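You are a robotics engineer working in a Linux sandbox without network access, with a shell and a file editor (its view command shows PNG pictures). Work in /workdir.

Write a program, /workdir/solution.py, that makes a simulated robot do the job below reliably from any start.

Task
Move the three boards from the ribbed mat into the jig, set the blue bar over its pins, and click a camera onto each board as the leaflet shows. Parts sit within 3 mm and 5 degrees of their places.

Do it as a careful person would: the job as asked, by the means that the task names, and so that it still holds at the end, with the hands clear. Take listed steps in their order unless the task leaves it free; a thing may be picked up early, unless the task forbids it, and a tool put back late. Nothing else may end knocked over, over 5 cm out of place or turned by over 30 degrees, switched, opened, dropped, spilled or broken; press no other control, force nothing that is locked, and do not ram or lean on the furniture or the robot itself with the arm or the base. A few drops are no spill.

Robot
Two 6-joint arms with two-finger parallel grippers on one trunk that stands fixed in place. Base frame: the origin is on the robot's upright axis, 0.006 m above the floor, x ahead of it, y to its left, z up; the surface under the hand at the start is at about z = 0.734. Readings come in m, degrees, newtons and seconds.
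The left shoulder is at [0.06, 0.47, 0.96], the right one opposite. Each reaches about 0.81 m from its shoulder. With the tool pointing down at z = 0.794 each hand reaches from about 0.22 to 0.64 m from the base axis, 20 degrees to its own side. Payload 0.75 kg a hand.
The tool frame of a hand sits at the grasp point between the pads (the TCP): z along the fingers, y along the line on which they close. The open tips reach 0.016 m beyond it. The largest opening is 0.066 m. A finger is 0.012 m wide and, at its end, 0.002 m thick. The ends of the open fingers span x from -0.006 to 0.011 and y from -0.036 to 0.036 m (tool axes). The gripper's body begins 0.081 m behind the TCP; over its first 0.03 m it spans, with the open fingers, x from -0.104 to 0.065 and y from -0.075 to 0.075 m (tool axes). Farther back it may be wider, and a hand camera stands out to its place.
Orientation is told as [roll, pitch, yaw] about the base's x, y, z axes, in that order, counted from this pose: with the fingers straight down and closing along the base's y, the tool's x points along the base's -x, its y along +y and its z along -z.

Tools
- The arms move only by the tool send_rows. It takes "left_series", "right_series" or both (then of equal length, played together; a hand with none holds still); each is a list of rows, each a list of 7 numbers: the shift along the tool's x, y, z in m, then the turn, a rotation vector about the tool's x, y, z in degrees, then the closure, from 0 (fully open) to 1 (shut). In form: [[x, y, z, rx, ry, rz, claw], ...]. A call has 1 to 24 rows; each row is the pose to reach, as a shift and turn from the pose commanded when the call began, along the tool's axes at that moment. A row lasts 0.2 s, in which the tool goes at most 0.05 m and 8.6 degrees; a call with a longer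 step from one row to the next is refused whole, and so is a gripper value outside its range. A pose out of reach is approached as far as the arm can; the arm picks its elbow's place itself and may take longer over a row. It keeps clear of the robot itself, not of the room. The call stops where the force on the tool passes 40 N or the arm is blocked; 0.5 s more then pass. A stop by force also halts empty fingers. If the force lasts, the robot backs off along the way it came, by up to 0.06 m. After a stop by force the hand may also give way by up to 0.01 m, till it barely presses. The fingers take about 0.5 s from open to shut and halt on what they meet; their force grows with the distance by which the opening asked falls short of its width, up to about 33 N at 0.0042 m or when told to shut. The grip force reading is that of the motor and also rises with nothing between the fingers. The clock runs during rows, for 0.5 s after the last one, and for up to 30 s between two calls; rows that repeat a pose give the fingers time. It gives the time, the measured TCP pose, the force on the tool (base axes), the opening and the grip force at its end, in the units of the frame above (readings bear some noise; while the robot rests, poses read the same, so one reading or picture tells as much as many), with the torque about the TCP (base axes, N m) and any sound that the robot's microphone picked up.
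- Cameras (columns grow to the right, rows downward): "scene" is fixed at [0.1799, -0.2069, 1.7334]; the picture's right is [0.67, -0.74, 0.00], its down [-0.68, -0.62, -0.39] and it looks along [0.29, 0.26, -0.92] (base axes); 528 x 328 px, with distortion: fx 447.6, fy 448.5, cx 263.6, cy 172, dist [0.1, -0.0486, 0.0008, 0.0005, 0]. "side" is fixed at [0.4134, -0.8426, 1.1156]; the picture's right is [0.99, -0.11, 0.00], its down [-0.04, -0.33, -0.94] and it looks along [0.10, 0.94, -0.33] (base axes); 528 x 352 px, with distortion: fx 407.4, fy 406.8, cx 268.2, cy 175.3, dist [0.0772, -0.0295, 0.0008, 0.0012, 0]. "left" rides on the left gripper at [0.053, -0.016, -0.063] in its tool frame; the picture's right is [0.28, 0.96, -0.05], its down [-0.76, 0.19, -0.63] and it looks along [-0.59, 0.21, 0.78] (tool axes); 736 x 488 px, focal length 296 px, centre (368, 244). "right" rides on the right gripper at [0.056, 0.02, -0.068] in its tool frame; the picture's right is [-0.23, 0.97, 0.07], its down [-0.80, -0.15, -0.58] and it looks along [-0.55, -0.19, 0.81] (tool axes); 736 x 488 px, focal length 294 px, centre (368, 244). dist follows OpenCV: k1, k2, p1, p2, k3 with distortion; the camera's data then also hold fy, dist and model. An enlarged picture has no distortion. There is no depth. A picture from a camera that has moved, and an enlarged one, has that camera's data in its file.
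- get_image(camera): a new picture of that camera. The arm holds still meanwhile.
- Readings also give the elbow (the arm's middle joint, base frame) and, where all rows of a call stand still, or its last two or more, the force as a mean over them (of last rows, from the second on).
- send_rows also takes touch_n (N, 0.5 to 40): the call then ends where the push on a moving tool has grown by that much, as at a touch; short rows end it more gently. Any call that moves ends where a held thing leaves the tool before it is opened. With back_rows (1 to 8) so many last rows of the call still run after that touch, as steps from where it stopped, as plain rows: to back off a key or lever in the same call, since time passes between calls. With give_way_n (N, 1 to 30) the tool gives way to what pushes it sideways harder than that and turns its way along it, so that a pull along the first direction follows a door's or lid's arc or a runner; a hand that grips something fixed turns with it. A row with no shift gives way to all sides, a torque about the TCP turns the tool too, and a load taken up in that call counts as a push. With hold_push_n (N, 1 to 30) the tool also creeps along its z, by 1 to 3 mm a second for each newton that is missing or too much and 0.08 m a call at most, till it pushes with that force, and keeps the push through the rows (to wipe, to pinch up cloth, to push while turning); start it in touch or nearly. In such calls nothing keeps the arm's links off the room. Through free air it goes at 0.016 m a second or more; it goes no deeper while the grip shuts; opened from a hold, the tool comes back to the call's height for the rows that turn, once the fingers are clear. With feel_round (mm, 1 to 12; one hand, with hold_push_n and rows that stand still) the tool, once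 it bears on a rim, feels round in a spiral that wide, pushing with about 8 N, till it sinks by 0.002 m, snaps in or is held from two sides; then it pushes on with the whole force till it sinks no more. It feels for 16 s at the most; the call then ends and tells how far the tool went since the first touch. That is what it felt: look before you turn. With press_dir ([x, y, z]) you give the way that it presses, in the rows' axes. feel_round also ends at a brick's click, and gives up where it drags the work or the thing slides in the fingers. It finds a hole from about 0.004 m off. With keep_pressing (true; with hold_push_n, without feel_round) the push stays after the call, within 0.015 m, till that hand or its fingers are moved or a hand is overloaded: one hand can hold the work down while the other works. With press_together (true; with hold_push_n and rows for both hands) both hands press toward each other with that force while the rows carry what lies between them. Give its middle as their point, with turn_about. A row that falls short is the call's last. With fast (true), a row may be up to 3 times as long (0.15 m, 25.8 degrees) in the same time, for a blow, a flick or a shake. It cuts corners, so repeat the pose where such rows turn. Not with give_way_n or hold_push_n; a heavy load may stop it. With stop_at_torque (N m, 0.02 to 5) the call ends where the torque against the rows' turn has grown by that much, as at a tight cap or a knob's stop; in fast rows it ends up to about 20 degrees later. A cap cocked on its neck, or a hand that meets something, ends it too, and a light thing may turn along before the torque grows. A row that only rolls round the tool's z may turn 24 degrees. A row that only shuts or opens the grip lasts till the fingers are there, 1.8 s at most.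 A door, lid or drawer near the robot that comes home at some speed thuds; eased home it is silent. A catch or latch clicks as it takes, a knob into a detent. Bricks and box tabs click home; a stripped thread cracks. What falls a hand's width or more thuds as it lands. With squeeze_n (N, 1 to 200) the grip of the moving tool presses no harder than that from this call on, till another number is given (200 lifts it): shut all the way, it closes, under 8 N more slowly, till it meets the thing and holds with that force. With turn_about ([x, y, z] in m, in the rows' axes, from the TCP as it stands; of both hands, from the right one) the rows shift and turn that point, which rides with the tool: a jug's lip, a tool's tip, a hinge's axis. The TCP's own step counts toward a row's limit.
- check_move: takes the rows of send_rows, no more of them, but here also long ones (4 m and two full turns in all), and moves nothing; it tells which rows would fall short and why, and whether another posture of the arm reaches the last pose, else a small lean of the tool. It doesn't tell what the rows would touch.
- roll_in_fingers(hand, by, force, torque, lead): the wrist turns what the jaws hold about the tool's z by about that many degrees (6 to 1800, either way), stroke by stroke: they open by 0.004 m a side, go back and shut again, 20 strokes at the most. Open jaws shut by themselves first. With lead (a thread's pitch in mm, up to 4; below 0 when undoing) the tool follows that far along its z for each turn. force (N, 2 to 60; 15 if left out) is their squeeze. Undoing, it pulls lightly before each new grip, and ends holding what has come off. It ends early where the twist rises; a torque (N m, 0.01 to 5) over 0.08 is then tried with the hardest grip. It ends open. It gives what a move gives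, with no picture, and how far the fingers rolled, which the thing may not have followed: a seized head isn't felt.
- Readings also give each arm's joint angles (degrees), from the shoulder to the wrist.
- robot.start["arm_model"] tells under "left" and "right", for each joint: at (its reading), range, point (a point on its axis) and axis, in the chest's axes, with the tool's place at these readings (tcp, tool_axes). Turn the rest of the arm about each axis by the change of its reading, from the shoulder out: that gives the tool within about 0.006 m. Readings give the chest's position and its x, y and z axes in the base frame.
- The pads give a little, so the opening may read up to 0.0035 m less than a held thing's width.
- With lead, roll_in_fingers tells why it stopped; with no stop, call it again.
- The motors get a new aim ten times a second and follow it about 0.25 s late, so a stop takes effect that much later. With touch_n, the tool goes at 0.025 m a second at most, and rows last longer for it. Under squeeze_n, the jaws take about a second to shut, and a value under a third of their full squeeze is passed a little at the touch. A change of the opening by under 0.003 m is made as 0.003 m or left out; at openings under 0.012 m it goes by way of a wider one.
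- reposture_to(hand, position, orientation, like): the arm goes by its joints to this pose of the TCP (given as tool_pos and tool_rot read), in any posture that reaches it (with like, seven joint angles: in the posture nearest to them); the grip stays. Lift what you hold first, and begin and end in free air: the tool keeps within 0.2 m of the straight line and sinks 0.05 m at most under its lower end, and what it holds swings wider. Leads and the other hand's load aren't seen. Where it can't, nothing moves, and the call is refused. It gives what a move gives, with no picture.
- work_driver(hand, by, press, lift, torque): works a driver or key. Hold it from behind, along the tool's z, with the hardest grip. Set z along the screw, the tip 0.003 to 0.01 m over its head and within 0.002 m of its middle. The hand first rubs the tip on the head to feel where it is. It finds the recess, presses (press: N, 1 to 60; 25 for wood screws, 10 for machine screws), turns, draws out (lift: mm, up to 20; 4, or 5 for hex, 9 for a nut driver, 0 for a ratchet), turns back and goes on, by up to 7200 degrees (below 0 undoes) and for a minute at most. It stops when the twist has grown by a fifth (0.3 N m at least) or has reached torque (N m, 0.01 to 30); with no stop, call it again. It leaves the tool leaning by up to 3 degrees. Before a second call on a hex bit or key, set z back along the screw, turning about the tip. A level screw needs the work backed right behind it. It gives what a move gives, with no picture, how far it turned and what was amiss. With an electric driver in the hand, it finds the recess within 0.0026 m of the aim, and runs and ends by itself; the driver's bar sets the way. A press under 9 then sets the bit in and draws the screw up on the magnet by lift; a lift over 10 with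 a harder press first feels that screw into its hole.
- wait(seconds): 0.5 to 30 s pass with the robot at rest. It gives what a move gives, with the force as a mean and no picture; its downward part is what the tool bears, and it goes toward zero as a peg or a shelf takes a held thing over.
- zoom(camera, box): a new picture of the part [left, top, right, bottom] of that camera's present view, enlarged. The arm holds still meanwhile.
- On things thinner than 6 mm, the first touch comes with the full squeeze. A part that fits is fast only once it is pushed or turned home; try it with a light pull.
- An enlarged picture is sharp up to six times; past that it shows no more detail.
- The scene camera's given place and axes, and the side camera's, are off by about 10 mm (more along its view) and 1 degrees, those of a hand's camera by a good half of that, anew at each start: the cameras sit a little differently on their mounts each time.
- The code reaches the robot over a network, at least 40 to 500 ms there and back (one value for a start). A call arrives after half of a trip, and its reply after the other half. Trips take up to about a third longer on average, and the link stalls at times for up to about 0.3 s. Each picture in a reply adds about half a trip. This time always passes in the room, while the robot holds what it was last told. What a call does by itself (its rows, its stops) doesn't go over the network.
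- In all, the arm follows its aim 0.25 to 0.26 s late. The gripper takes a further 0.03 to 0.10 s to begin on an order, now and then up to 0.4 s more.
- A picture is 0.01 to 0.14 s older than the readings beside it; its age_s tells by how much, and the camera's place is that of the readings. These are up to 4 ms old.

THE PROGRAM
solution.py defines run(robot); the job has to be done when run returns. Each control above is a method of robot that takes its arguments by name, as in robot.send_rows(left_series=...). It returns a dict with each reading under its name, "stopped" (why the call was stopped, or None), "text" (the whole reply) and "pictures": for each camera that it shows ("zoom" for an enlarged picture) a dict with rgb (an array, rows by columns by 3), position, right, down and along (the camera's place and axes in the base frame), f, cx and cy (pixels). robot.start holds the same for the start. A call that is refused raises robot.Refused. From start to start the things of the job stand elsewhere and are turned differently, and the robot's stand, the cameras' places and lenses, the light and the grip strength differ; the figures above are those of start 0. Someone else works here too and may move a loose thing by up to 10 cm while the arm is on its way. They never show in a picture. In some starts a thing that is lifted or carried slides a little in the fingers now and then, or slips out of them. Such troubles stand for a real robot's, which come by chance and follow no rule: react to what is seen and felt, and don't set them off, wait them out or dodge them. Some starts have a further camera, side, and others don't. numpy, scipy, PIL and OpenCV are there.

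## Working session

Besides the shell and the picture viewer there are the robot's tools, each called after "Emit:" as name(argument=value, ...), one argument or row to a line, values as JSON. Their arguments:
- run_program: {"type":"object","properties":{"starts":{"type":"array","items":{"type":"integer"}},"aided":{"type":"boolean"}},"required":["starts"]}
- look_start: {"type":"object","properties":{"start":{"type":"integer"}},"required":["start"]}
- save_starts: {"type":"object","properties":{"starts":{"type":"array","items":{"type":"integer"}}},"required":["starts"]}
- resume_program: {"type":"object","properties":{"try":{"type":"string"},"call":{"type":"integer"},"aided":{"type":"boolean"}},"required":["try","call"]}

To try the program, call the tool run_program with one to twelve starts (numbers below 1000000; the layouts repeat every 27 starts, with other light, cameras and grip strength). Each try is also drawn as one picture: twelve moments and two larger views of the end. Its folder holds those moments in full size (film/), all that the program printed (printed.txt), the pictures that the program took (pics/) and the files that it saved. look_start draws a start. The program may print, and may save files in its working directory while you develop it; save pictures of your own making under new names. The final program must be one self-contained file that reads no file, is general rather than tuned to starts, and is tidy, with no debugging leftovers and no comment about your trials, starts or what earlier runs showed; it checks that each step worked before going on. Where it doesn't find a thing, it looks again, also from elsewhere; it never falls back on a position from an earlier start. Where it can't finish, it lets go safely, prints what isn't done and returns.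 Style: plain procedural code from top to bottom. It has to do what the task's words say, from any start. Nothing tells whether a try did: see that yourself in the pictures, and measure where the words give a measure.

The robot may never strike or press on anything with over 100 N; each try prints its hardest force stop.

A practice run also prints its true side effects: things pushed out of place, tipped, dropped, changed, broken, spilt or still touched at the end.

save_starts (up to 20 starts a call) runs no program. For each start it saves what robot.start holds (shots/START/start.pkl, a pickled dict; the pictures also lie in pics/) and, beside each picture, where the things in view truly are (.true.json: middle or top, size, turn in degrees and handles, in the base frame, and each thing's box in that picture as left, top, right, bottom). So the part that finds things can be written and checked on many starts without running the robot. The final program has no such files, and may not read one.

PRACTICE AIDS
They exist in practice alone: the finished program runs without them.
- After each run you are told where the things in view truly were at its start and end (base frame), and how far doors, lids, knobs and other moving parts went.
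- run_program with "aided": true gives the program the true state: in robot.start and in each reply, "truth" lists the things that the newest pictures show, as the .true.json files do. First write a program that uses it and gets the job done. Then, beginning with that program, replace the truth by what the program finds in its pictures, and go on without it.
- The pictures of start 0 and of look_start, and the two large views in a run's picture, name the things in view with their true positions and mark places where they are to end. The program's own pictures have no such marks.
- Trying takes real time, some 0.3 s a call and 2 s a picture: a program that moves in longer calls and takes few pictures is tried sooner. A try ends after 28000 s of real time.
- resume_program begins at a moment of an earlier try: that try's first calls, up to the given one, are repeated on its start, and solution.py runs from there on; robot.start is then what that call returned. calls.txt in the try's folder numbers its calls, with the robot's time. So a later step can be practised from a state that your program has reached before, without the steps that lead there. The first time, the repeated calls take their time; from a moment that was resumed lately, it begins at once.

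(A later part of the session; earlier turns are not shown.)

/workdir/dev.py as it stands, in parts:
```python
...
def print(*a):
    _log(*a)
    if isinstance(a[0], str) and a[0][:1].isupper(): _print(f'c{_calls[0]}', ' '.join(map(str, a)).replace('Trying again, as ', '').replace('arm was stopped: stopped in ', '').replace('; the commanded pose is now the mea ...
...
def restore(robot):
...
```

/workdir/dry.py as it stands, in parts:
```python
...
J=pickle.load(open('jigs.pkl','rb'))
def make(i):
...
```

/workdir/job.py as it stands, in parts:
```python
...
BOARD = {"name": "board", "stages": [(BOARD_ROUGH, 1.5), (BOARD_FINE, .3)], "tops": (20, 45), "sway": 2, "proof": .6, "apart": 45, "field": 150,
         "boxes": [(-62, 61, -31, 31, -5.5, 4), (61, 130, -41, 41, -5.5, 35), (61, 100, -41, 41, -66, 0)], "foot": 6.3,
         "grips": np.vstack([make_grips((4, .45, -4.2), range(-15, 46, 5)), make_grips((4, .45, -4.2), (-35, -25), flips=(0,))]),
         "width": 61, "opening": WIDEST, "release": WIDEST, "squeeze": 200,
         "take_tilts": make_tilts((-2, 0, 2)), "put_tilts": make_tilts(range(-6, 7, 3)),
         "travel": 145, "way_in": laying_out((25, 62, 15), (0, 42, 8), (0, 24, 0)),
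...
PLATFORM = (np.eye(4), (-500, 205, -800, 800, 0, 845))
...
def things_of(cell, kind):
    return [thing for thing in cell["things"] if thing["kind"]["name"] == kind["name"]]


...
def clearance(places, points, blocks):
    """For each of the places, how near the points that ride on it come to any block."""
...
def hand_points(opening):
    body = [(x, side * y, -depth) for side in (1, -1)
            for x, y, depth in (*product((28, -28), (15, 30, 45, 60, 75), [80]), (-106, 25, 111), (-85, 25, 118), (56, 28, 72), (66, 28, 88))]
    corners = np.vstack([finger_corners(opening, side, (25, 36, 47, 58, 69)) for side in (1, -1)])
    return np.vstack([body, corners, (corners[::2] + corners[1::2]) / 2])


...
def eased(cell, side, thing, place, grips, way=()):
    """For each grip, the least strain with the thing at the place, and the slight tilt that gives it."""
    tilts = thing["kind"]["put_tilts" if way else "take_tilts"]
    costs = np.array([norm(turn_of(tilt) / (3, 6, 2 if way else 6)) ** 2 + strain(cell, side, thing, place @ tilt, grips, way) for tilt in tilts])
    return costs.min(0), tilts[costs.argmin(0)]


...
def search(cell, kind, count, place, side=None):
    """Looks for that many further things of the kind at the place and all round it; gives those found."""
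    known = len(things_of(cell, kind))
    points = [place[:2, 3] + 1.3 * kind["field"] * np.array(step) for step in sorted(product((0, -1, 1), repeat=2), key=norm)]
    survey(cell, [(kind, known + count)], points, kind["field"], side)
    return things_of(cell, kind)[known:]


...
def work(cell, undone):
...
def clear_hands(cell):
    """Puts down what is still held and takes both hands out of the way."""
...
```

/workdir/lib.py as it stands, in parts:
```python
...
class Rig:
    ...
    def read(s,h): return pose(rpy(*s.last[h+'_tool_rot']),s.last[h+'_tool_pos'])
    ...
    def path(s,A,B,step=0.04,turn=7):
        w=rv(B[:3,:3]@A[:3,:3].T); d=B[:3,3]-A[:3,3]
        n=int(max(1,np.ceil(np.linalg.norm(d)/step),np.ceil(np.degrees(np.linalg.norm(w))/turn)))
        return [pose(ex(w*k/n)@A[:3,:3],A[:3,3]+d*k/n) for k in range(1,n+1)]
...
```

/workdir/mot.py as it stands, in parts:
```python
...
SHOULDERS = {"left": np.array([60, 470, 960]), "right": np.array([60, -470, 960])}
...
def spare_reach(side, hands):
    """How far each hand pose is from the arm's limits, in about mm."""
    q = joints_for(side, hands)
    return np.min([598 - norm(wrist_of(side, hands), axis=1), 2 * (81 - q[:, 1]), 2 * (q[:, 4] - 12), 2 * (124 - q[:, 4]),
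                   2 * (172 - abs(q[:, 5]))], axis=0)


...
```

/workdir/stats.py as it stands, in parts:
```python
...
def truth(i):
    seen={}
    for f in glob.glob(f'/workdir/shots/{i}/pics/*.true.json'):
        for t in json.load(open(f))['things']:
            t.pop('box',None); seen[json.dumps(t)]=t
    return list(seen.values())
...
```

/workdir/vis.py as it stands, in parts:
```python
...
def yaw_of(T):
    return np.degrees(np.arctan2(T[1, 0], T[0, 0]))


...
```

```bash
cd /workdir && cat dev.py build.py dry.py t.py mont.py
```

```text
# ======== development hooks
import sys as _sys, pickle as _pickle, os as _os, traceback as _tb, time as _time
np.set_printoptions(suppress=True, precision=1, linewidth=200)
_n = [0]; _calls = [0]; _os.makedirs('ov', exist_ok=True)
_home_in = home_in
def _draw(view, shape, place, reach):
    im = np.clip(view['rgb'], 0, 255).astype(np.uint8); im[view['open'] == 0] = im[view['open'] == 0] // 2 + np.uint8((40, 0, 0))
    pts, edge, across, found = match_edges(view, shape, place, reach)
    if len(pts):
        at = pixels(view, apply(inv(view['pose']) @ place, pts)); good = found & (abs(((at - edge) * across).sum(1)) < 1.3)
        for (x, y), g in zip(at, good): cv2.circle(im, (int(round(x * 8)), int(round(y * 8))), 10, (0, 255, 0) if g else (255, 0, 255), -1, 16, 3)
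    return im
def home_in(view, kind, guess, reach, twist):
    stages = kind['stages']; place, share = _home_in(view, kind, guess, reach, twist); _n[0] += 1; d = inv(guess[0]) @ place
    f = _sys._getframe(); names = []
    while f: names.append(f.f_code.co_name); f = f.f_back
    who = '<'.join([x for x in names[1:7] if x not in ('sight', 'locate', 'run', '_run', 'bring', 'seat_offset', 'check_seat')][:1])
    _log(f"  #{_n[0]} c{_calls[0]} {kind['name']}{kind['width'] if 'righted' in kind else ''} {who} r{reach} q{share:.2f} d{d[:3, 3]} {turn_of(d)}")
    cv2.imwrite(f'ov/{_n[0]}.jpg', _draw(view, shape_from(apply(inv(place), view['pose'][:3, 3]), stages[-1][0], kind), place, stages[-1][1])[..., ::-1])
    _pickle.dump((dict(view, rgb=cv2.imencode('.png', np.clip(view['rgb'] + .5, 0, 255).astype(np.uint8))[1], open=cv2.imencode('.png', view['open'])[1]), kind if kind['name'] == 'jig' or 'righted' in kind else kind['name'], guess, reach, twist, None, place, share), open(f'ov/{_n[0]}.pkl', 'wb'))
    return place, share
def _log(*a):
    with open('log.txt', 'a') as f: _print(*a, file=f)
_print = print
def print(*a):
    _log(*a)
    if isinstance(a[0], str) and a[0][:1].isupper(): _print(f'c{_calls[0]}', ' '.join(map(str, a)).replace('Trying again, as ', '').replace('arm was stopped: stopped in ', '').replace('; the commanded pose is now the measured one', '')[:100])
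_drive = drive; _moves = []
def drive(arm, angles, step, free=True):
    m = dict(side=arm['side'], q0=joints_now(arm), want=np.array(angles), step=step, free=free, aim0=arm['aim'], trim=arm['trim'].copy(), hold='grip' in str([t.keys() for t in _cell.get('things', [])]))
    _drive(arm, angles, step, free); m.update(q1=joints_now(arm), aim1=arm['aim']); _moves.append(m); _pickle.dump(_moves, open('moves.pkl', 'wb'))
_cell = {}
_set_up = set_up
def set_up(cell):
    global _cell
    _cell = cell; _set_up(cell)
_nudge = nudge
def nudge(arm, goal, free=True):
    d = (goal - arm['hand'])[:3, 3]; _nudge(arm, goal, free)
    _log(f"    nudge c{_calls[0]} {d} miss {(arm['hand'] - goal)[:3, 3]} spare {spare_reach(arm['side'], arm['hand'][None])} F{arm['reply'][arm['side'] + '_contact_force']} w{arm['width']:.1f}")
class _Robot:
    def __init__(s, r): s.r = r; s.start = r.start; s.Refused = r.Refused
    def __getattr__(s, k):
        def call(**kw):
            _calls[0] += 1; rep = getattr(s.r, k)(**kw)
            extra = [l for l in rep['text'].split('\n') if any(w in l.lower() for w in ('sound', 'heard', 'click', 'thud'))]
            if extra or rep.get('stopped'): _log('    !!', _calls[0], extra, rep.get('stopped'))
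            return rep
        return call
KINDS = {k['name']: k for k in (BOARD, BAR, CAMERA, JIG, REST)}
def checkpoint(cell, label=''):
    state = dict(cell, jig=None, things=[dict(t, kind=t['kind']['name'], **({'stages': t['kind']['stages'], 'covers': t['kind']['covers']} if t['kind']['name'] == 'jig' else {})) for t in cell['things']],
                 arms={s: {k: v for k, v in a.items() if k not in ('robot', 'lens', 'reply', 'view')} | {'lens': {'f': a['lens']['f'], 'centre': a['lens']['centre'], 'shape': a['lens']['open'].shape}} for s, a in cell['arms'].items()})
    _pickle.dump(state, open(f'state{_calls[0]}.pkl', 'wb')); _log(f'== state {_calls[0]} {label} cpu {_time.process_time():.0f}')
def restore(robot):
    global _cell
    import base64
    cell = _cell = _pickle.loads(base64.b64decode(_STATE)); _calls[0] = _CALL
    for t in cell['things']: t['kind'] = dict(JIG, stages=t.pop('stages'), covers=t.pop('covers')) if 'stages' in t else KINDS[t['kind']]
    for a in cell['arms'].values():
        a['robot'] = robot; a['stops'] = 0; a['lens']['open'] = np.ones(a['lens']['shape'], np.uint8)
    cell['jig'] = things_of(cell, JIG)[0]
    for t in cell['things']: t['old'] = 'seat' in t
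    reply = robot.wait(seconds=0.5)
    for a in cell['arms'].values(): note(a, reply)
    return cell
_bring = bring
_settled = settled
def settled(jig, t): return t if t.get('old') else _settled(jig, t)
_search = search
def search(cell, kind, count, *a): return [] if count == 4 and things_of(cell, kind) else _search(cell, kind, count, *a)
def bring(cell, kind, *a):
    done = [t for t in things_of(cell, kind) if t.get('old') and offset_between(t['seat'], a[0][0])[0] < 10]
    if done and len(a) == 1: return done[0], True
    held = [t for t in things_of(cell, kind) if 'grip' in t]
    if held: a = a[0], held
    checkpoint(cell, kind['name']); return _bring(cell, kind, *a)
_set_in = set_in
def set_in(cell, *a):
    checkpoint(cell, 'set_in'); return _set_in(cell, *a)
_click_on = click_on
def click_on(cell, *a):
    checkpoint(cell, 'click_on'); return _click_on(cell, *a)
_tamp = tamp
def tamp(cell, *a):
    checkpoint(cell, 'tamp'); return _tamp(cell, *a)
_bring_over = bring_over
def bring_over(cell, arm, thing, seat):
    g = _bring_over(cell, arm, thing, seat); _log('tilt', turn_of(inv(seat) @ g), 'gripforce', arm['reply'][arm['side'] + '_grasp_force'], 'corner', min((apply(thing['grip'], (x, 0, 0)) for x in (-5, 5)), key=lambda p: p[2])); return g
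_run = run
def run(robot):
    t = _time.time()
    try: _run(_Robot(robot))
    except Exception: _log(_tb.format_exc()); _print(_tb.format_exc()[-300:])
    _print('real', round(_time.time() - t), 'cpu', round(_time.process_time()))
_s = [0]
def snap(arm, cam='side', size=110, dz=-20):
    r = arm['robot']
    try: p = r.get_image(camera=cam)['pictures'][cam]
    except Exception: cam = 'scene'; p = r.get_image(camera=cam)['pictures'][cam]
    v = make_view(p); loc = apply(inv(v['pose']), arm['hand'][:3, 3] + (0, 0, dz)); u = pixels(v, loc); h, w = p['rgb'].shape[:2]
    e = np.array([1, h / w]) * max(size * v['f'] / loc[2], w / 12); c = np.clip(u - e, 0, np.array([w, h]) - 2 * e)
    im = r.zoom(camera=cam, box=[*c.tolist(), *(c + 2 * e).tolist()])['pictures']['zoom']['rgb']; _s[0] += 1
    cv2.imwrite(f'ov/{1000 + _s[0]}.jpg', im[..., ::-1]); _log(f'  snap {1000 + _s[0]}')
TRIES = 12
_seat_offset = seat_offset
def seat_offset(arm, thing, *a):
    d = _seat_offset(arm, thing, *a); _log(_sys._getframe(1).f_code.co_name if 'grip' in thing else 'check', thing['kind']['name'], d[:3, 3], turn_of(d)); return d
_rattle = rattle
def rattle(arm, r):
    z = arm['hand'][:3, 3]; _rattle(arm, r); _log(f"    rattle c{_calls[0]} {r:.1f} moved {arm['hand'][:3, 3] - z}")
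_fit = fit
def fit(sights, *a):
    r = _fit(sights, *a)
    if len(sights) == 2: _log(f'calibrate q{r[1]:.2f}')
    return r
_glide = glide
def glide(arm, *goals):
    z = arm['hand'][:3, 3]; _glide(arm, *goals)
    if _sys._getframe(1).f_code.co_name == 'let_go': _log(f"    out c{_calls[0]} moved {arm['hand'][:3, 3] - z} w{arm['width']:.1f}")
_plan = plan
def plan(cell, thing, seats):
    way = _plan(cell, thing, seats); g = way['grip']
    _log('plan', thing['kind']['name'], thing['place'][:3, 3], f"cost {way['cost']:.1f}", way['side'], f"lean {np.degrees(np.arctan2(g[0, 2], -g[2, 2])):.0f}", 'flip' if g[0, 0] > 0 else 'normal', ('spot', way['spot'][:3, 3].round().tolist(), round(yaw_of(way['spot']))) if 'spot' in way else '')
    return way
_bear_down = bear_down
def bear_down(arm, force):
    z = arm['hand'][:3, 3]; _bear_down(arm, force)
    if force: _log(f"    press c{_calls[0]} {force:.0f} moved {arm['hand'][:3, 3] - z} F{arm['reply'][arm['side'] + '_contact_force']} q{joints_now(arm)[1:3]} w{arm['width']:.1f}")
_on_seat = on_seat
def on_seat(cell, arm, thing, seat, *a):
    if _sys._getframe(1).f_locals.get('camera', {}).get('old') and thing['kind']['name'] == 'board': return True
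    return _on_seat(cell, arm, thing, seat, *a)
_send = send
def send(arm, aims, **o):
    z = arm['hand'][:3, 3]
    try: _send(arm, aims, **o)
    finally:
        if _sys._getframe(1).f_code.co_name == 'loosen': _log(f"    loosen c{_calls[0]} moved {arm['hand'][:3, 3] - z} F{arm['reply'][arm['side'] + '_contact_force']} w{arm['width']:.1f} g{arm['reply'][arm['side'] + '_grasp_force']}")
import sys,base64,re
src=open('vis.py').read()+'\n\n'+open('mot.py').read().replace('from vis import *\n\n','')+'\n\n'+open('job.py').read().replace('from mot import *\n\n','')
for extra in sys.argv[1:]:
    if extra.endswith('.pkl'): src+=f"\n_STATE = {base64.b64encode(open(extra,'rb').read())!r}\n_CALL = {re.findall('[0-9]+',extra)[-1]}\n"
    else: src+=open(extra).read()
open('solution.py','w').write(src); compile(src,'solution.py','exec'); print(len(src.split('\n')),'lines')
from job import *
from stats import truth
import pickle,sys
np.set_printoptions(suppress=True,precision=0,linewidth=200)
J=pickle.load(open('jigs.pkl','rb'))
def make(i):
    T=truth(i); x,y,yaw,z=J[i]; b=z*1000
    f=lambda n:[t for t in T if n in t['name']]
    P=lambda t,z,off=0:pose((t['centre'][0]*1000,t['centre'][1]*1000,z),(0,0,t['yaw']+off))
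    things=[{'kind':JIG,'place':pose((x*1000,y*1000,b+8),(0,0,yaw))}]
    for t in f('terminal board'):
        p=P(t,b+24,90); pr=[np.array(r['centre'][:2])*1000 for r in f('printer')]
        if min(norm(apply(p,(95,0,0))[:2]-q) for q in pr)>min(norm(apply(p,(-95,0,0))[:2]-q) for q in pr): p=P(t,b+24,-90)
        things.append({'kind':BOARD,'place':p})
    things+=[{'kind':BAR,'place':P(t,b+17)} for t in f('hold-down')]
    mods=[{'kind':CAMERA,'place':P(t,b+15,90)@pose((6.6,0,0))} for t in f('scanner camera')]
    r=f('module rest'); things.append({'kind':REST,'place':P(r[0],b+15) if r else pose((*np.mean([m['place'][:2,3] for m in mods],0),b+15))})
    things+=mods
    cell={'jig':things[0],'things':things,'bench':b,'fixed':[PLATFORM]}
    cell["floor"] = (np.eye(4), (-2000, 2000, -2000, 2000, 0, b))
    cell["fixed"] += [cell["floor"], (things[0]["place"], BEHIND_JIG)]+[(pose((a,0,0))@t["place"], MAT_UNDER_BOARD) for t in things_of(cell, BOARD) for a in (0,60)]
    return cell
def dry(cell,kind,base,seats):
    thing=None; out=''
    for _ in range(4):
        things=[thing] if thing else [t for t in things_of(cell,kind) if 'seat' not in t]
        way,thing=min(((plan(cell,t,[inv(cell['jig']['place'])@base['place']@s for s in seats]),t) for t in things),key=lambda p:p[0]['cost']); g=way['grip']
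        out+=f"{way['side'][0].upper()}{np.degrees(np.arctan2(g[0, 2], -g[2, 2])):.0f}{'f' if g[0,0]>0 else 'n'}"
        if 'spot' in way: thing['place']=way['spot']; thing['relays']=thing.get('relays',0)+1; out+=f"({way['spot'][0,3]:.0f},{way['spot'][1,3]:.0f})>"
        else:
            if 0:
                out+=str(turn_of(eased(cell,way['side'],thing,cell['jig']['place']@way['seat'],g[None],kind['way_in'])[1][0]).round(1).tolist()).replace(' ','')
                out+=str(turn_of(eased(cell,way['side'],thing,cell['jig']['place']@way['seat'],g[None])[1][0]).round(0).astype(int).tolist()).replace(' ','')
            thing['place']=cell['jig']['place']@way['seat']; thing['seat']=way['seat']; return thing,out+f"={way['cost']:.0f}"
    return thing,out+'FAIL'
if __name__=='__main__':
  for i in eval(sys.argv[1]):
    cell=make(i); jig=cell['things'][0]; o=[]; bs=[]
    for seat in IN_SLOT: b,s=dry(cell,BOARD,jig,[seat]); bs.append(b); o.append(s)
    o.append('|'+dry(cell,BAR,jig,ON_PINS)[1]+'|')
    for b in bs: o.append(dry(cell,CAMERA,b,[ON_BOARD])[1])
    print(i,*o,flush=True)
from job import *
import pickle
np.set_printoptions(suppress=True,precision=1,linewidth=200)
KINDS = {k['name']: k for k in (BOARD, BAR, CAMERA, JIG, REST)}
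def load_state(f):
    cell=pickle.load(open(f,'rb'))
    for t in cell['things']: t['kind'] = dict(JIG, stages=t.pop('stages'), covers=t.pop('covers')) if 'stages' in t else KINDS[t['kind']]
    cell['jig']=things_of(cell,JIG)[0]; return cell
if __name__=='__main__':
  cell=load_state('keep/065_start78/state435.pkl'); cam=[t for t in cell['things'] if 'grip' in t][0]
  seat=cell['jig']['place']@[t for t in things_of(cell, BOARD) if t['seat'][1, 3] > 50][0]['seat'] @ ON_BOARD
  print(seat[:3,3],turn_of(seat),cell['bench'])
  for roll,yaw in (0,3),(4.5,3),(6,3),(8,3),(12,0),(0,15),(0,10):
    H=np.array([seat@pose((-6.6,0,0),(0,0,-yaw))@pose((6.6,0,0),(-roll,0,0))@g for g in make_grips((0,0,.8),(40,45,50,55,60))])
    print(roll,yaw,'q1',joints_for('left',H)[:,1],'r',norm(wrist_of('left',H),axis=1),'room',clearance(H,hand_points(13),obstacles(cell,cam)),clearance(H,hand_points(13),[cell['floor']]))
import sys
from PIL import Image, ImageDraw
def mont(out, files, cols=2, scale=1.0, label=True):
    ims=[Image.open(f).convert('RGB') for f in files]
    if scale!=1: ims=[i.resize((int(i.width*scale),int(i.height*scale)),Image.LANCZOS) for i in ims]
    w=max(i.width for i in ims); h=max(i.height for i in ims)
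    rows=(len(ims)+cols-1)//cols
    W=Image.new('RGB',(w*cols,h*rows))
    d=ImageDraw.Draw(W)
    for j,i in enumerate(ims):
        W.paste(i,((j%cols)*w,(j//cols)*h))
        if label: d.text(((j%cols)*w+3,(j//cols)*h+3),files[j].split('/')[-1],fill=(255,255,0))
    W.save(out)
if __name__=='__main__':
    mont(sys.argv[1], sys.argv[4:], int(sys.argv[2]), float(sys.argv[3]))
```

```bash
cd /workdir && cat vis.py; find runs -type f | sed 's/.*\.//' | sort | uniq -c; find runs -type f | awk -F/ '{print $2}' | sort | uniq -c | tail -30; find keep -type f | head; df -h . /tmp
```

```text
from itertools import product

import cv2
import numpy as np
from numpy.linalg import inv, norm
from scipy.spatial.transform import Rotation

# ---------------------------------------------------------------- poses (mm, degrees)


def pose(position=(0, 0, 0), turn=(0, 0, 0)):
    """4x4 pose from a position and a rotation vector."""
    T = np.eye(4)
    T[:3, :3] = Rotation.from_rotvec(turn, degrees=True).as_matrix()
    T[:3, 3] = position
    return T


def from_axes(axes, position):
    return pose(1000 * np.array(position), Rotation.from_matrix(np.transpose(axes)).as_rotvec(degrees=True))


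def raised(place, height):
    return pose((0, 0, height)) @ place


def turn_of(T):
    return Rotation.from_matrix(T[:3, :3]).as_rotvec(degrees=True)


def yaw_of(T):
    return np.degrees(np.arctan2(T[1, 0], T[0, 0]))


def apply(T, points):
    return np.asarray(points, float) @ T[:3, :3].T + T[:3, 3]


# ---------------------------------------------------------------- shapes of the things
# A shape is a list of edge samples: point, direction, height of the foot below it, tint.
# The tint is the change of colour met when crossing the edge from its right to its left.

TINTS = np.array([[.4, .4, .4], [-.4, -.4, -.4], [.5, .5, -1], [1, 0, -1], [-1, 0, 1], [0, -1, 1], [0, -.2, 1], [.4, -.9, 1]],
                 np.float32)
LIGHT, DARK, YELLOW, ORANGE, STEEL, BLUE, SKY, ROYAL = range(8)


def line(start, end, tint, step, foot=None):
    start, end = np.array(start, float), np.array(end, float)
    count = max(1, int(norm(end - start) / step))
    points = start + (end - start) * np.arange(1, count + 1)[:, None] / (count + 1)
    feet = points[:, 2] if foot is None else np.full(count, foot)
    return np.c_[points, np.tile((end - start) / norm(end - start), (count, 1)), feet, np.full(count, tint)]


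def patch(x0, x1, y0, y1, z, tint, step, foot=None, sides=(0, 1, 2, 3)):
    corners = [(x0, y0, z), (x1, y0, z), (x1, y1, z), (x0, y1, z), (x0, y0, z)]
    return np.vstack([line(corners[i], corners[i + 1], tint, step, foot) for i in sides])


def disc(x, y, z, radius, tint, count, foot=None):
    c, s = np.cos(np.arange(count) * 2 * np.pi / count), np.sin(np.arange(count) * 2 * np.pi / count)
    one = np.ones(count)
    return np.c_[x + radius * c, y + radius * s, z * one, -s, c, 0 * one, (z if foot is None else foot) * one, tint * one]


def print_frame(x0, x1, y0, y1, step, sides=(0, 1, 2, 3)):
    w = 0.24
    return np.vstack([patch(x0 - w, x1 + w, y0 - w, y1 + w, 0, LIGHT, step, sides=sides),
                      patch(x0 + w, x1 - w, y0 + w, y1 - w, 0, DARK, step, sides=sides)])


def moved(shape, place):
    points = apply(place, shape[:, :3])
    return np.c_[points, shape[:, 3:6] @ place[:3, :3].T, shape[:, 6] + points[:, 2] - shape[:, 2], shape[:, 7]]


def chamfered(face, crest, back):
    return (face, 0), (face, 16.2), (crest, 20.5), (back, 20.5), (back, 0)


def outline(corners, eye, tint, step):
    """The edges that bound a convex body as seen from eye."""
    shadow = (corners - eye)[:, :2] / (eye[2] - corners[:, 2:])
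    ring = corners[cv2.convexHull(np.float32(shadow), returnPoints=False)[:, 0]]
    return np.vstack([line(a, b, tint, step) for a, b in zip(ring, np.roll(ring, -1, axis=0))])


def bar_face(half):
    return np.vstack([patch(-148, 148, -half, half, 0, ROYAL, 3, sides=(0, 2)), patch(-151.8, 151.8, -half, half, 0, ROYAL, 1, sides=(1, 3))])


def fingers_shape(width):
    edges = []
    for side in (1, -1):
        corners = np.array([(12, 12.6, -9), (7.04, 1.66, 16), (7.04, .06, 16), (-2.94, .06, 16), (-17.06, 3.9, -24)])
        corners = ((corners + (0, width / 2, 0)) * (1, side, 1))[::side]
        edges += [line(a, b, DARK, 0.8) for a, b in zip(corners, corners[1:])]
    return np.vstack(edges)


BOARD_ROUGH = np.vstack([
    patch(-60.8, -28.8, -30.1, 30.7, .5, LIGHT, 3), disc(46.5, 16.5, 4.5, 12.1, YELLOW, 24, foot=.6),
    disc(46.5, 16.5, 4.75, 9.85, STEEL, 20), patch(45, 53.5, -20.1, -11.9, 3.6, LIGHT, 3)])
BOARD_FINE = np.vstack(
    [disc(-33.1 - 7.6 * i, y, .67, 1, DARK, 8) for i in range(4) for y in (22, 7.8, -6.8, -21)]
    + [disc(-22.5, y, 0, 1.69, LIGHT, 12) for y in np.arange(-17, 19, 5)]
    + [disc(x, y, 0, 2.65, LIGHT, 16) for x, y in ((57.5, -23.1), (5.5, 27), (2.5, -26.5), (-25, 25.5), (-25.5, -24))]
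    + [print_frame(-18, 26, -17, 24, 2), print_frame(28.38, 34.19, -13.84, -1.19, 1)])
MODULE_EDGES = np.vstack([
    disc(0, 0, 4.44, 3.27, DARK, 36, foot=4), disc(0, 0, 4.44, 1.33, BLUE, 12),
    patch(-15.86, -14.91, -7.4, 2.37, .79, LIGHT, .45), patch(-13.3, -5, -3.02, 3.02, .26, ORANGE, .6, sides=(0, 2)),
    line((-7.53, 2.3, .37), (-7.53, -2.3, .37), BLUE, .6), line((-13.5, -2.8, .79), (-13.5, 2.8, .79), STEEL, .6, foot=.26)])
SLOTS = (92, 0, -92)
JIG_EDGES = np.vstack(
    [patch(-105.7, 105.7, -155.7, 155.7, 0, ORANGE, 6, foot=-7.6)]
    + [patch(-87.6, 98, y - 21.8, y + 21.8, 9.7, STEEL, 6, foot=0, sides=(0, 1, 2)) for y in SLOTS])
JIG_POSTS = [np.array(corners) * (1, side, 1) + (0, slot, 0) for slot in SLOTS for side in (1, -1) for corners in (
    *([(x, y, z) for x in ends for y, z in chamfered(30.9, 33.5, 36.6)] for ends in ((-67.8, -58.7), (2.1, 14.2))),
    [(x, y, z) for x, z in chamfered(24.7, 27.6, 29.8) for y in (27.9, 35)],
    [(x, y, z) for x, z in chamfered(-91.2, -94.3, -97.3) for y in (16, 25.1)])]
BAR_EDGES = np.vstack([bar_face(7.7), disc(-142, 0, 0, 4.72, DARK, 28), disc(142, 0, 0, 4.72, DARK, 28)])
BAR_SIDE_EDGES = np.vstack([bar_face(5.7)] + [patch(x - 15, x + 15, -10.8, -6, -2, DARK, 1, foot=-14, sides=(0, 1, 3)) for x in SLOTS])
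BAR_BACK_EDGES = np.vstack([BAR_EDGES] + [patch(x - 15, x + 15, -6, 6, 5, DARK, 1, foot=0) for x in SLOTS])
REST_EDGES = patch(-48, 48, -52, 52, 0, LIGHT, 4)
SAMPLE_CARD_EDGES = patch(-95, 69, -38, 46, -3, YELLOW, 3)

# ---------------------------------------------------------------- finding shapes in pictures

NARROWING = np.array([3, 2, 1.4, 1, 1])


def make_view(picture, correction=np.eye(4)):
    return {"pose": from_axes([picture["right"], picture["down"], picture["along"]], picture["position"]) @ correction,
            "f": picture["f"], "centre": np.array([picture["cx"], picture["cy"]]) - 0.5,
            "rgb": cv2.GaussianBlur(picture["rgb"].astype(np.float32), (0, 0), 0.7),
            "open": np.ones(picture["rgb"].shape[:2], np.uint8)}


def pixels(view, local):
    """Pixels of points given in the camera's axes."""
    return local[..., :2] / np.maximum(local[..., 2:], 1) * view["f"] + view["centre"]


def sample(image, at):
    at = at.astype(np.float32)
    return cv2.remap(image, at[..., 0], at[..., 1], cv2.INTER_LINEAR)


def count_shown(view, place, edges):
    return sample(view["open"], pixels(view, apply(inv(view["pose"]) @ place, edges[None, :, :3]))).sum()


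def silhouette(shape, eye):
    """Edge points as seen from eye: a side that faces it shows its foot."""
    points = shape[:, :3].copy()
    facing = np.cross(eye - points, shape[:, 3:6])[:, 2] > 0
    points[facing, 2] = shape[facing, 6]
    return points


def in_linear_light(strips):
    """Undoes the camera's gamma, by which blur makes the bright, narrow bar look wider and thus nearer."""
    level = strips.mean((1, 2), keepdims=True) + 10
    return level / 2.2 * (strips / level) ** 2.2


def match_edges(view, shape, place, reach):
    """Looks across each edge of the shape for the step in colour that belongs to it."""
    to_camera = inv(view["pose"]) @ place
    points = silhouette(shape, inv(to_camera)[:3, 3])
    local = apply(to_camera, points)
    at = pixels(view, local)
    shown = (sample(view["open"], at[None])[0] > 0) & (local[:, 2] > 10)
    points, local, at, shape = points[shown], local[shown], at[shown], shape[shown]
    if not shown.any():
        return points, at, at, np.zeros(0, bool)
    along = pixels(view, local + 0.1 * shape[:, 3:6] @ to_camera[:3, :3].T) - at
    along /= norm(along, axis=1, keepdims=True)
    across = np.c_[along[:, 1], -along[:, 0]]
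    span = int(np.clip(reach * view["f"] / np.median(local[:, 2]), 2, 40)) + 2
    steps = np.arange(-span, span + 1)
    strip = sum(sample(view["rgb"], at[:, None] + steps[:, None] * across[:, None] + k * along[:, None]) for k in (-1, 0, 1)) / 3
    if np.mean(shape[:, 7] == ROYAL) > 0.25:
        strip = in_linear_light(strip)
    rise = np.einsum("nsc,nc->ns", strip[:, 2:] - strip[:, :-2], TINTS[shape[:, 7].astype(int)])
    before, here, after = rise[:, :-2], rise[:, 1:-1], rise[:, 2:]
    merit = np.sqrt(here * ((here >= before) & (here > after) & (here > 7))) * np.exp(-(steps[2:-2] / span) ** 2)
    best = np.arange(len(at)), merit.argmax(1)
    offset = steps[2:-2][best[1]] + (before - after)[best] / np.minimum(2 * (before - 2 * here + after)[best], -1e-6)
    return points, at + offset[:, None] * across, across, merit[best] > 0


def fit(sights, guess, reaches, leeway=(15, 15, 15, 3, 3, 10), place=None, least=0):
    """Pose at which the shapes lie on their edges in the views, and the share found of those in sight, or of the least expected."""
    place = guess if place is None else place
    stiffness = 1 / np.square(leeway)
    for reach in reaches:
        matches = [match_edges(view, shape, place, reach) for view, shape in sights]
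        for _ in range(3):
            drift = inv(guess) @ place
            normal, pull, hits = np.diag(stiffness), stiffness * np.r_[drift[:3, 3], turn_of(drift)], []
            for (view, _), (points, edge, across, found) in zip(sights, matches):
                to_camera = inv(view["pose"]) @ place
                local = apply(to_camera, points)
                scale = view["f"] / local[:, 2]
                error = ((pixels(view, local) - edge) * across).sum(1)
                slope = scale[:, None] * np.c_[across, -(across * local[:, :2]).sum(1) / local[:, 2]] @ to_camera[:3, :3]
                slope = np.c_[slope, np.radians(np.cross(points, slope))]
                spread = np.maximum(0.6, reach * scale / 2.5)
                weight = found / (1 + (error / spread) ** 2) ** 2 / (2 * spread) ** 2
                normal += slope.T @ (slope * weight[:, None])
                pull += slope.T @ (weight * error)
                hits += list(found & (abs(error) < np.maximum(1, reach * scale / 2)))
            change = -np.linalg.solve(normal, pull)
            place = place @ pose(change[:3], change[3:])
    return place, np.sum(hits) / max(len(hits), least, 60)


def best_of(results):
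    return max(results, key=lambda result: result[1])


def top_view(view, frame, half, grain):
    """The picture laid on the plane z = 0 of frame: rows run along y, columns along x."""
    xs, ys = (np.arange(-n, n + 1) * grain for n in np.ceil(np.divide(half, grain)))
    local = apply(inv(view["pose"]) @ frame, np.stack(np.broadcast_arrays(xs, ys[:, None], 0), -1))
    at = pixels(view, local)
    blur = 0.4 * grain * view["f"] / norm(view["pose"][:3, 3] - frame[:3, 3])
    shown = cv2.erode(sample(view["open"], at) * (local[..., 2] > 10), np.ones((5, 5)))
    return sample(cv2.GaussianBlur(view["rgb"], (0, 0), blur), at), shown


def scan(view, shape, guess, reach, twist, grain, count=1):
    """The likeliest poses of the shape in its plane, within reach and twist of the guess."""
    eye = apply(inv(guess), view["pose"][:3, 3])
    rim = int(norm(shape[:, :3], axis=1).max() * 1.2 / grain) + 2
    turns = np.linspace(-twist, twist, 2 * int(twist * rim / 150) + 3)
    image, shown = top_view(view, guess, np.ones(2) * reach + rim * grain, grain)
    image = cv2.GaussianBlur(image, (0, 0), 1)
    angles = np.arange(16) * np.pi / 8
    answer = {}
    for tint in np.unique(shape[:, 7]):
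        down, right = np.gradient(image @ TINTS[int(tint)])
        gain = shown / (np.hypot(down, right) + 1 + image.mean(2) / 25)
        answer[tint] = [((right * np.cos(a) + down * np.sin(a)) * gain).astype(np.float32) for a in angles]
    size = np.subtract(shown.shape, 2 * rim)
    best, best_turn = np.full(size, -1e9, np.float32), np.zeros(size)
    for turn in turns:
        turned = pose(turn=(0, 0, turn))
        points = silhouette(shape, apply(inv(turned), eye))
        points = apply(turned, [points, points + shape[:, 3:6]])
        points, onward = eye + (points - eye) * eye[2] / (eye[2] - points[..., 2:])
        cells = np.clip(np.round(points[:, :2] / grain).astype(int) + rim, 0, 2 * rim)
        facing = np.round(np.arctan2((onward - points)[:, 0], (points - onward)[:, 1]) * 8 / np.pi).astype(int) % 16
        score = np.zeros(size, np.float32)
        for (x, y), way, tint in zip(cells, facing, shape[:, 7]):
            score += answer[tint][way][y:y + size[0], x:x + size[1]]
        best_turn[score > best] = turn
        best = np.maximum(best, score)
    best -= np.float32(0.06 * best.max() * norm(np.indices(size).T / size - 0.5, axis=2).T)
    places = []
    for _ in range(count):
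        y, x = np.unravel_index(best.argmax(), size)
        places.append(guess @ pose(((x - size[1] // 2) * grain, (y - size[0] // 2) * grain, 0), (0, 0, best_turn[y, x])))
        cv2.circle(best, (int(x), int(y)), rim // 2, -1e9, -1)
    return places


def yellow(rgb):
    red, green, blue = np.moveaxis(rgb, -1, 0)
    return (blue < 0.58 * green) & (red > 0.9 * green) & (red < 1.24 * green)


def tumbled_boards(view, bench):
    """Poses for boards that lie askew: any yellow ring may hold a coin cell, with the white keypad in some direction from it."""
    turns = Rotation.from_euler("xyz", list(product(range(-50, 51, 10), range(-48, 25, 6), range(0, 360, 3))), degrees=True)
    square, coin = patch(-1, 1, -1, 1, 0, LIGHT, .3)[:, :3], np.array([46.5, 16.5, 3])
    rims = [(square * (16 + out, 30 + out, 1) - (44.8, 0, 0) - coin) @ turns.inv().as_matrix() for out in (-3, 3)]
    rings, places = cv2.dilate(np.uint8(yellow(view["rgb"])), np.ones((5, 5))), []
    for ring in cv2.findContours(rings, cv2.RETR_EXTERNAL, cv2.CHAIN_APPROX_NONE)[0]:
        (middle, radius), fits = cv2.minEnclosingCircle(ring), []
        for blur in (1.5, 2.5, 3.5, 4.5):
            centre = apply(view["pose"], np.r_[middle - view["centre"], view["f"]] * 12.2 / max(radius - blur, 1))
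            if -20 < centre[2] - bench < 140:
                inside, outside = (sample(view["rgb"].min(2), pixels(view, apply(inv(view["pose"]), centre + rim))) for rim in rims)
                for turn in turns[np.argsort((outside - inside).clip(-60).sum(1))[:4]].as_rotvec(degrees=True):
                    fits.append(fit([(view, BOARD_ROUGH)], pose(centre, turn) @ pose(-coin), (6, 4.5, 3, 2, 1.5)))
        places += [place for place, _ in sorted(fits, key=lambda result: result[1])[-2:]]
    return places


def shape_from(eye, edges, kind):
    """The edges, with the outlines of the kind's posts, as far as none of its covers hides them from eye."""
    shape = np.vstack([edges] + [outline(post, eye, SKY, 3) for post in kind.get("posts", ())])
    for frame, box in kind.get("covers", ()):
        start, ends = apply(inv(frame), eye), apply(inv(frame), silhouette(shape, eye))
        crossings = (np.reshape(box, (3, 2)).T[:, None] - start) / (ends - start)
        entering, leaving = crossings.min(0).max(1), crossings.max(0).min(1)
        shape = shape[(entering > leaving) | (leaving > 0.999)]
    return shape


def jog(view, kind, place, share):
    """A poor fit may rest on part of the edges only, so it is tried anew, turned and moved about those."""
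    eye = apply(inv(place), view["pose"][:3, 3])
    stages = [(shape_from(eye, edges, kind), grain) for edges, grain in kind["stages"]]
    least = count_shown(view, place, stages[-1][0])
    while 0.1 < share < 0.65:
        points, _, _, found = match_edges(view, stages[-1][0], place, 2 * stages[-1][1])
        pivot, results = points[found].sum(0) / max(found.sum(), 1), []
        for sign, (shift, *turn) in product((1, -1), np.diag([0.05, 2 * kind["sway"], 4, 4])):
            trial = start = place @ pose(pivot + sign * shift * (eye - pivot), sign * np.array(turn)) @ pose(-pivot)
            for shape, grain in stages:
                trial, merit = fit([(view, shape)], start, grain * NARROWING, (15, 15, 10, kind["sway"], 3, 5), trial, least)
            results.append((trial, merit))
        if best_of(results)[1] < share + 0.025:
            break
        place, share = best_of(results)
    return place, share


def home_in(view, kind, guesses, reach, twist):
    """Scans and fits ever finer shapes round one guess after another; gives the best pose and its share of edges found."""
    along, across = np.ones(2) * reach
    stages = [stage for stage in kind["stages"][:-1] if along > 2.5 * stage[1]] + kind["stages"][-1:]
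    leeway = (along, across, min(along / 3, 10), kind["sway"], 2, twist)
    results, merits = [], []
    for guess in guesses:
        place, near = guess, (reach, twist)
        for stage, (edges, grain) in enumerate(stages):
            shape = shape_from(apply(inv(place), view["pose"][:3, 3]), edges, kind)
            place = scan(view, shape, place, *near, grain)[0]
            prior = prior if stage else place
            least = count_shown(view, guesses[0], shape) if along <= 5 else 0
            place, share = fit([(view, shape)], prior, grain * NARROWING, leeway, place, least)
            near = (2 * grain, 2)
        results.append(jog(view, kind, place, share))
        strays = [norm((inv(start) @ results[-1][0])[:3, 3] / (along, across, along)) for start in (guess, guesses[0])]
        merits.append(results[-1][1] - 0.02 * strays[0] - 0.02 * min(strays[1], 3))
        if max(merits) > 0.83 - 0.05 * min(len(results), 3):
            break
    return results[np.argmax(merits)]
   2014 jpg
   2207 pkl
     45 png
     44 py
    113 txt
      5 014_start13
      5 014_start3
      5 015_start13
     53 016_start0
     61 017_start0
     58 018_start0
      9 019_start0
     37 020_start0
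    124 021_start0
    201 022_start0
      6 023_start0
      6 024_start0
     24 025_start0
    175 026_start0
     26 026_start10
      6 027_start14
    474 027_start21
     91 028_start21
     56 029_start21
     30 030_start21
    358 031_start10
    269 031_start13
    274 031_start14
    271 031_start26
    322 032_start13
    335 032_start14
    260 032_start15
    240 032_start24
    344 032_start26
    237 032_start3
Filesystem      Size  Used Avail Use% Mounted on
/dev/vda        252G  2.9G   79G   4% /
/dev/vda        252G  2.9G   79G   4% /
```

```bash
cd /workdir && cp job.py job_084.py && cp mot.py mot_084.py && cp vis.py vis_084.py
cat > ed.py <<'E'
import re
def sub(f, a, b):
    s = open(f).read(); assert s.count(a) == 1, (s.count(a), a); open(f, 'w').write(s.replace(a, b))
def fn(f, name, new):
    s = open(f).read(); m = re.search(r'^def ' + name + r'\(.*?(?=\n\n\n|\Z)', s, re.S | re.M); assert m, name
    open(f, 'w').write(s[:m.start()] + new.strip('\n') + ('\n' if m.end() == len(s) else '') + s[m.end():])
E
cat > kp.sh <<'E'
for d in runs/$1_start*; do n=$(basename $d); mkdir -p keep/$n; cp -r $d/ov $d/*.pkl $d/*.txt keep/$n/ 2>/dev/null; done
E
cat > brief.sh <<'E'
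grep -E "^(plan|Trying|Giving|Not done|Done|check|tilt|==|The hands|Traceback)|!!" keep/$1/log.txt | cut -c1-150
E
cat > lg.sh <<'E'
awk -v a=$2 -v b=$3 '{ if (match($0, / c[0-9]+ /)) c = substr($0, RSTART + 2, RLENGTH - 3) + 0; if (c >= a && c <= b) print }' keep/$1/log.txt | cut -c1-160
E
cat > x_work.py <<'E'


def _run(robot):
    cell = restore(robot)
    undone = ["board 1", "board 2", "board 3", "the bar", "camera 1", "camera 2", "camera 3"]
    try:
        work(cell, undone)
    except Mishap as mishap:
        print("Giving up, as", mishap)
    clear_hands(cell)
    print("Not done: " + ", ".join(undone) if undone else "Done.")
E
python build.py; time python dry.py 'range(27)'; head -5 runs/032_start3/calls.txt; ls runs/032_start3 | head -20
```

```text
1381 lines
0 L15f(330,100)>R35f=10 L10f(330,100)>R25f=3 L15f(330,100)>R20f=4 |R10f=1| R45f=11 R45f=5 R15f=3
1 L25f=4 L10f(310,25)>R35f=6 L10f(310,25)>R15f=2 |R-10n=1| R5f(390,-75)>L40f=5 R45f=9 R30f=3
2 L5n(290,-50)>R20f=4 L-5f(290,0)>R5f=2 L-15n(290,50)>R-10n=2 |R10f=1| R35f=4 R20f=2 R15f=2
3 L20f=4 L25f(290,-125)>R35f=12 L-10n(410,50)>R20f=4 |R10f=1| R15f(410,-75)>L35f=4 R45f=17 R30f=2
4 L10f=1 L35f=6 L25f(310,-125)>R15f=2 |L10f=1| R15f(390,-25)>L25f=1 R15f(390,-75)>L40f=10 R20f=3
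5 L10f=2 L30f=7 L15f(310,-50)>R15f=1 |R-10n=1| R15f(370,-50)>L25f=1 R45f=9 R15f=3
6 L-25n(390,-100)>R15f=2 L5n(330,-25)>R10f=1 L-25n(390,-100)>R-5n=2 |R-5n=1| R25f=1 R20f=1 R5n=6
7 L15f(290,-75)>R25f=4 L20f(350,-50)>R10f=1 L20f(350,-50)>R10f=1 |R-10n=1| R40f=4 R20f=2 R15f=2
8 R25f=7 L-0f(290,-50)>R0n=2 L5f(290,-50)>R-10n=1 |R-10n=1| R25f=2 R20f=2 R25f=4
9 L-0f(350,25)>R20f=3 L-0f(350,-25)>R-5n=1 L-0f(350,-25)>R-5n=1 |R-0f=3| R30f=3 R20f=2 R30f=2
10 R-15n(370,-200)>R10f=1 L15f(350,-75)>R-10n=2 L5f(310,75)>R10f=2 |R10f=24| R20f=2 R20f=2 R15f=2
11 L20f=2 L10f(330,50)>R15f=2 L15f(330,50)>R10f=2 |R-5n=3| R15f(370,-50)>L30f=2 R25f=1 R20f=1
12 L10f(290,175)>R35f=9 L-35n(350,-150)>R-5n=1 L-0f(390,0)>R-10n=2 |R10f=1| R30f=2 R20f=1 R20f=1
Still running in the background as job /tmp/bash_jobs.1000/255645ab9238 (pid 7623).
```

```bash
cd /workdir && sleep 500; cat /tmp/bash_jobs.1000/255645ab9238/stdout | tail -n +14; nproc; uptime
```

```text
12 L10f(290,175)>R35f=9 L-35n(350,-150)>R-5n=1 L-0f(390,0)>R-10n=2 |R10f=1| R30f=2 R20f=1 R20f=1
13 L15f=2 L35f=11 L10f(370,50)>R20f=3 |R-10n=2| R-15n(390,-50)>L30f=2 R-15n(390,-75)>L40f=26 R30f=3
14 L15f(330,-50)>R10f=1 L10f(330,-50)>R10f=1 L5f(310,-25)>R10f=1 |R5f=1| R15f=2 R20f=3 R20f=4
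15 L15f=2 L35f=10 L15f(290,150)>R30f=8 |L10f=1| R15f(410,-50)>L30f=2 R15f(410,-75)>L45f=19 R10f(390,-100)>R40f=6
16 L20f=3 L10f(330,25)>R15f=2 L-5f(350,50)>R15f=2 |R-10n=1| R15f(370,0)>L35f=4 R15f=4 R5f=4
17 L-5f(370,300)>L25f=4 L-25n(330,100)>R20f=2 L-5f(330,100)>R20f=2 |R10f=1| R15f(370,-25)>L40f=5 R25f=2 R20f=1
18 L-15n(390,-75)>R25f=4 L0n(310,25)>R5f=2 L0n(310,25)>R-5n=1 |R10f=1| R30f=5 R15f=2 R10f=3
19 L20f=3 L5f(330,125)>R30f=4 L-0f(310,100)>R15f=3 |R-5n=2| R15f(370,0)>L35f=4 R30f=2 R20f=2
20 L15f=1 L-15n(390,-50)>R25f=4 L5f(330,125)>R25f=10 |R-10n=0| R-10n(390,-50)>L30f=2 R35f=5 R20f=2
21 L-25n(310,-100)>R15f=2 L5f(330,-25)>R-5n=1 L5f(330,-25)>R-10n=1 |R-10n=1| R25f=2 R15f=1 R15f=1
22 L10f(330,50)>R15f=3 L15f(330,50)>R15f=2 L15f(330,50)>R10f=2 |R-10n=1| R30f=2 R20f=1 R20f=2
23 L-5f(330,50)>R15f=2 L-15n(330,50)>R15f=2 L-15n(330,50)>R15f=2 |R-10n=1| R20f=1 R20f=1 R15f=1
24 L15f(310,125)>R35f=13 L-15n(310,100)>R20f=3 L15f(310,75)>R15f=2 |R-10n=1| R45f=17 R30f=2 R20f=1
25 L-5f(350,-50)>R10f=2 L-0f(330,-25)>R-10n=1 L-0f(330,-25)>R-10n=1 |R-5n=1| R20f=2 R20f=2 R15f=3
2
 20:22:08 up 35 min,  0 users,  load average: 1.00, 1.01, 0.93
```

Emit:
save_starts(
  starts=[116],
)

```text
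shots/116: start.pkl, pics/000_scene.true.json, pics/000_right.true.json, pics/000_left.true.json, pics/000_side.true.json
```

```bash
cd /workdir && cat stats.py | head -20
```

```text
import pickle,json,glob,numpy as np,cv2
def ray(p,uv):
    K=np.array([[p['f'],0,p['cx']],[0,p.get('fy',p['f']),p['cy']],[0,0,1]])
    n=cv2.undistortPoints(np.asarray(uv,float).reshape(-1,1,2),K,np.asarray(p.get('dist',np.zeros(5)),float)).reshape(-1,2)
    return n[:,:1]*p['right']+n[:,1:]*p['down']+p['along']
def hit(p,uv,z):
    d=ray(p,uv); return p['position']+d*((z-p['position'][2])/d[:,2:])
def proj(p,X):
    Y=(X-p['position'])@np.array([p['right'],p['down'],p['along']]).T
    K=np.array([[p['f'],0,p['cx']],[0,p.get('fy',p['f']),p['cy']],[0,0,1]])
    return cv2.projectPoints(Y.reshape(-1,1,3),np.zeros(3),np.zeros(3),K,np.asarray(p.get('dist',np.zeros(5)),float))[0].reshape(-1,2)
def truth(i):
    seen={}
    for f in glob.glob(f'/workdir/shots/{i}/pics/*.true.json'):
        for t in json.load(open(f))['things']:
            t.pop('box',None); seen[json.dumps(t)]=t
    return list(seen.values())
if __name__=='__main__':
  tiles=[]
  for i in range(27):
```

```bash
cd /workdir && python - <<'E'
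from stats import truth
for i in 8,116:
    print(i)
    for t in sorted(truth(i),key=lambda t:t['name']):
        if any(w in t['name'] for w in ('board','printer','mat','hold','sample')): print('  ',t['name'],t.get('centre'),t.get('yaw'))
E
python mont.py v/a.png 2 1.4 shots/116/pics/000_scene.png shots/116/pics/000_side.png
python - <<'E'
import sys; sys.argv=['x']
import os; os.chdir('/workdir'); sys.path.insert(0,'.')
from dry import *
J[116]=J[8]
for i in 8,116:
    cell=make(i)
    for b in things_of(cell,BOARD):
        print(b['place'][:3,3],round(yaw_of(b['place'])))
        for side in SHOULDERS:
            c=eased(cell,side,b,b['place'],BOARD['grips'])[0]; k=c.argmin(); g=BOARD['grips'][k]
            H=(b['place']@g)[None]
            print('   ',side,round(c.min(),1),round(np.degrees(np.arctan2(g[0, 2], -g[2, 2]))),g[0,0]>0,'plat',clearance(H,hand_points(66),[PLATFORM]),'reach',spare_reach(side,H))
E
```

```text
8
   first receipt printer [0.288, 0.255, 0.761] None
   hold-down bar [0.372, -0.268, 0.745] -55.0
   ribbed foam mat [0.41, 0.152, 0.744] -97.0
   second receipt printer [0.294, 0.159, 0.761] None
   terminal board [0.383, 0.241, 0.757] 82.0
   terminal board [0.39, 0.158, 0.757] 90.0
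   terminal board [0.372, 0.079, 0.757] -91.0
   third receipt printer [0.466, 0.076, 0.769] None
116
   first receipt printer [0.288, 0.255, 0.761] None
   hold-down bar [0.372, -0.268, 0.745] -55.0
   ribbed foam mat [0.41, 0.152, 0.744] -97.0
   second receipt printer [0.294, 0.159, 0.761] None
   terminal board [0.383, 0.241, 0.757] 82.0
   terminal board [0.39, 0.158, 0.757] 90.0
   terminal board [0.372, 0.079, 0.757] -91.0
   third receipt printer [0.466, 0.076, 0.769] NoneTraceback (most recent call last):
  File "<stdin>", line 4, in <module>
IndexError: list assignment index out of range
```

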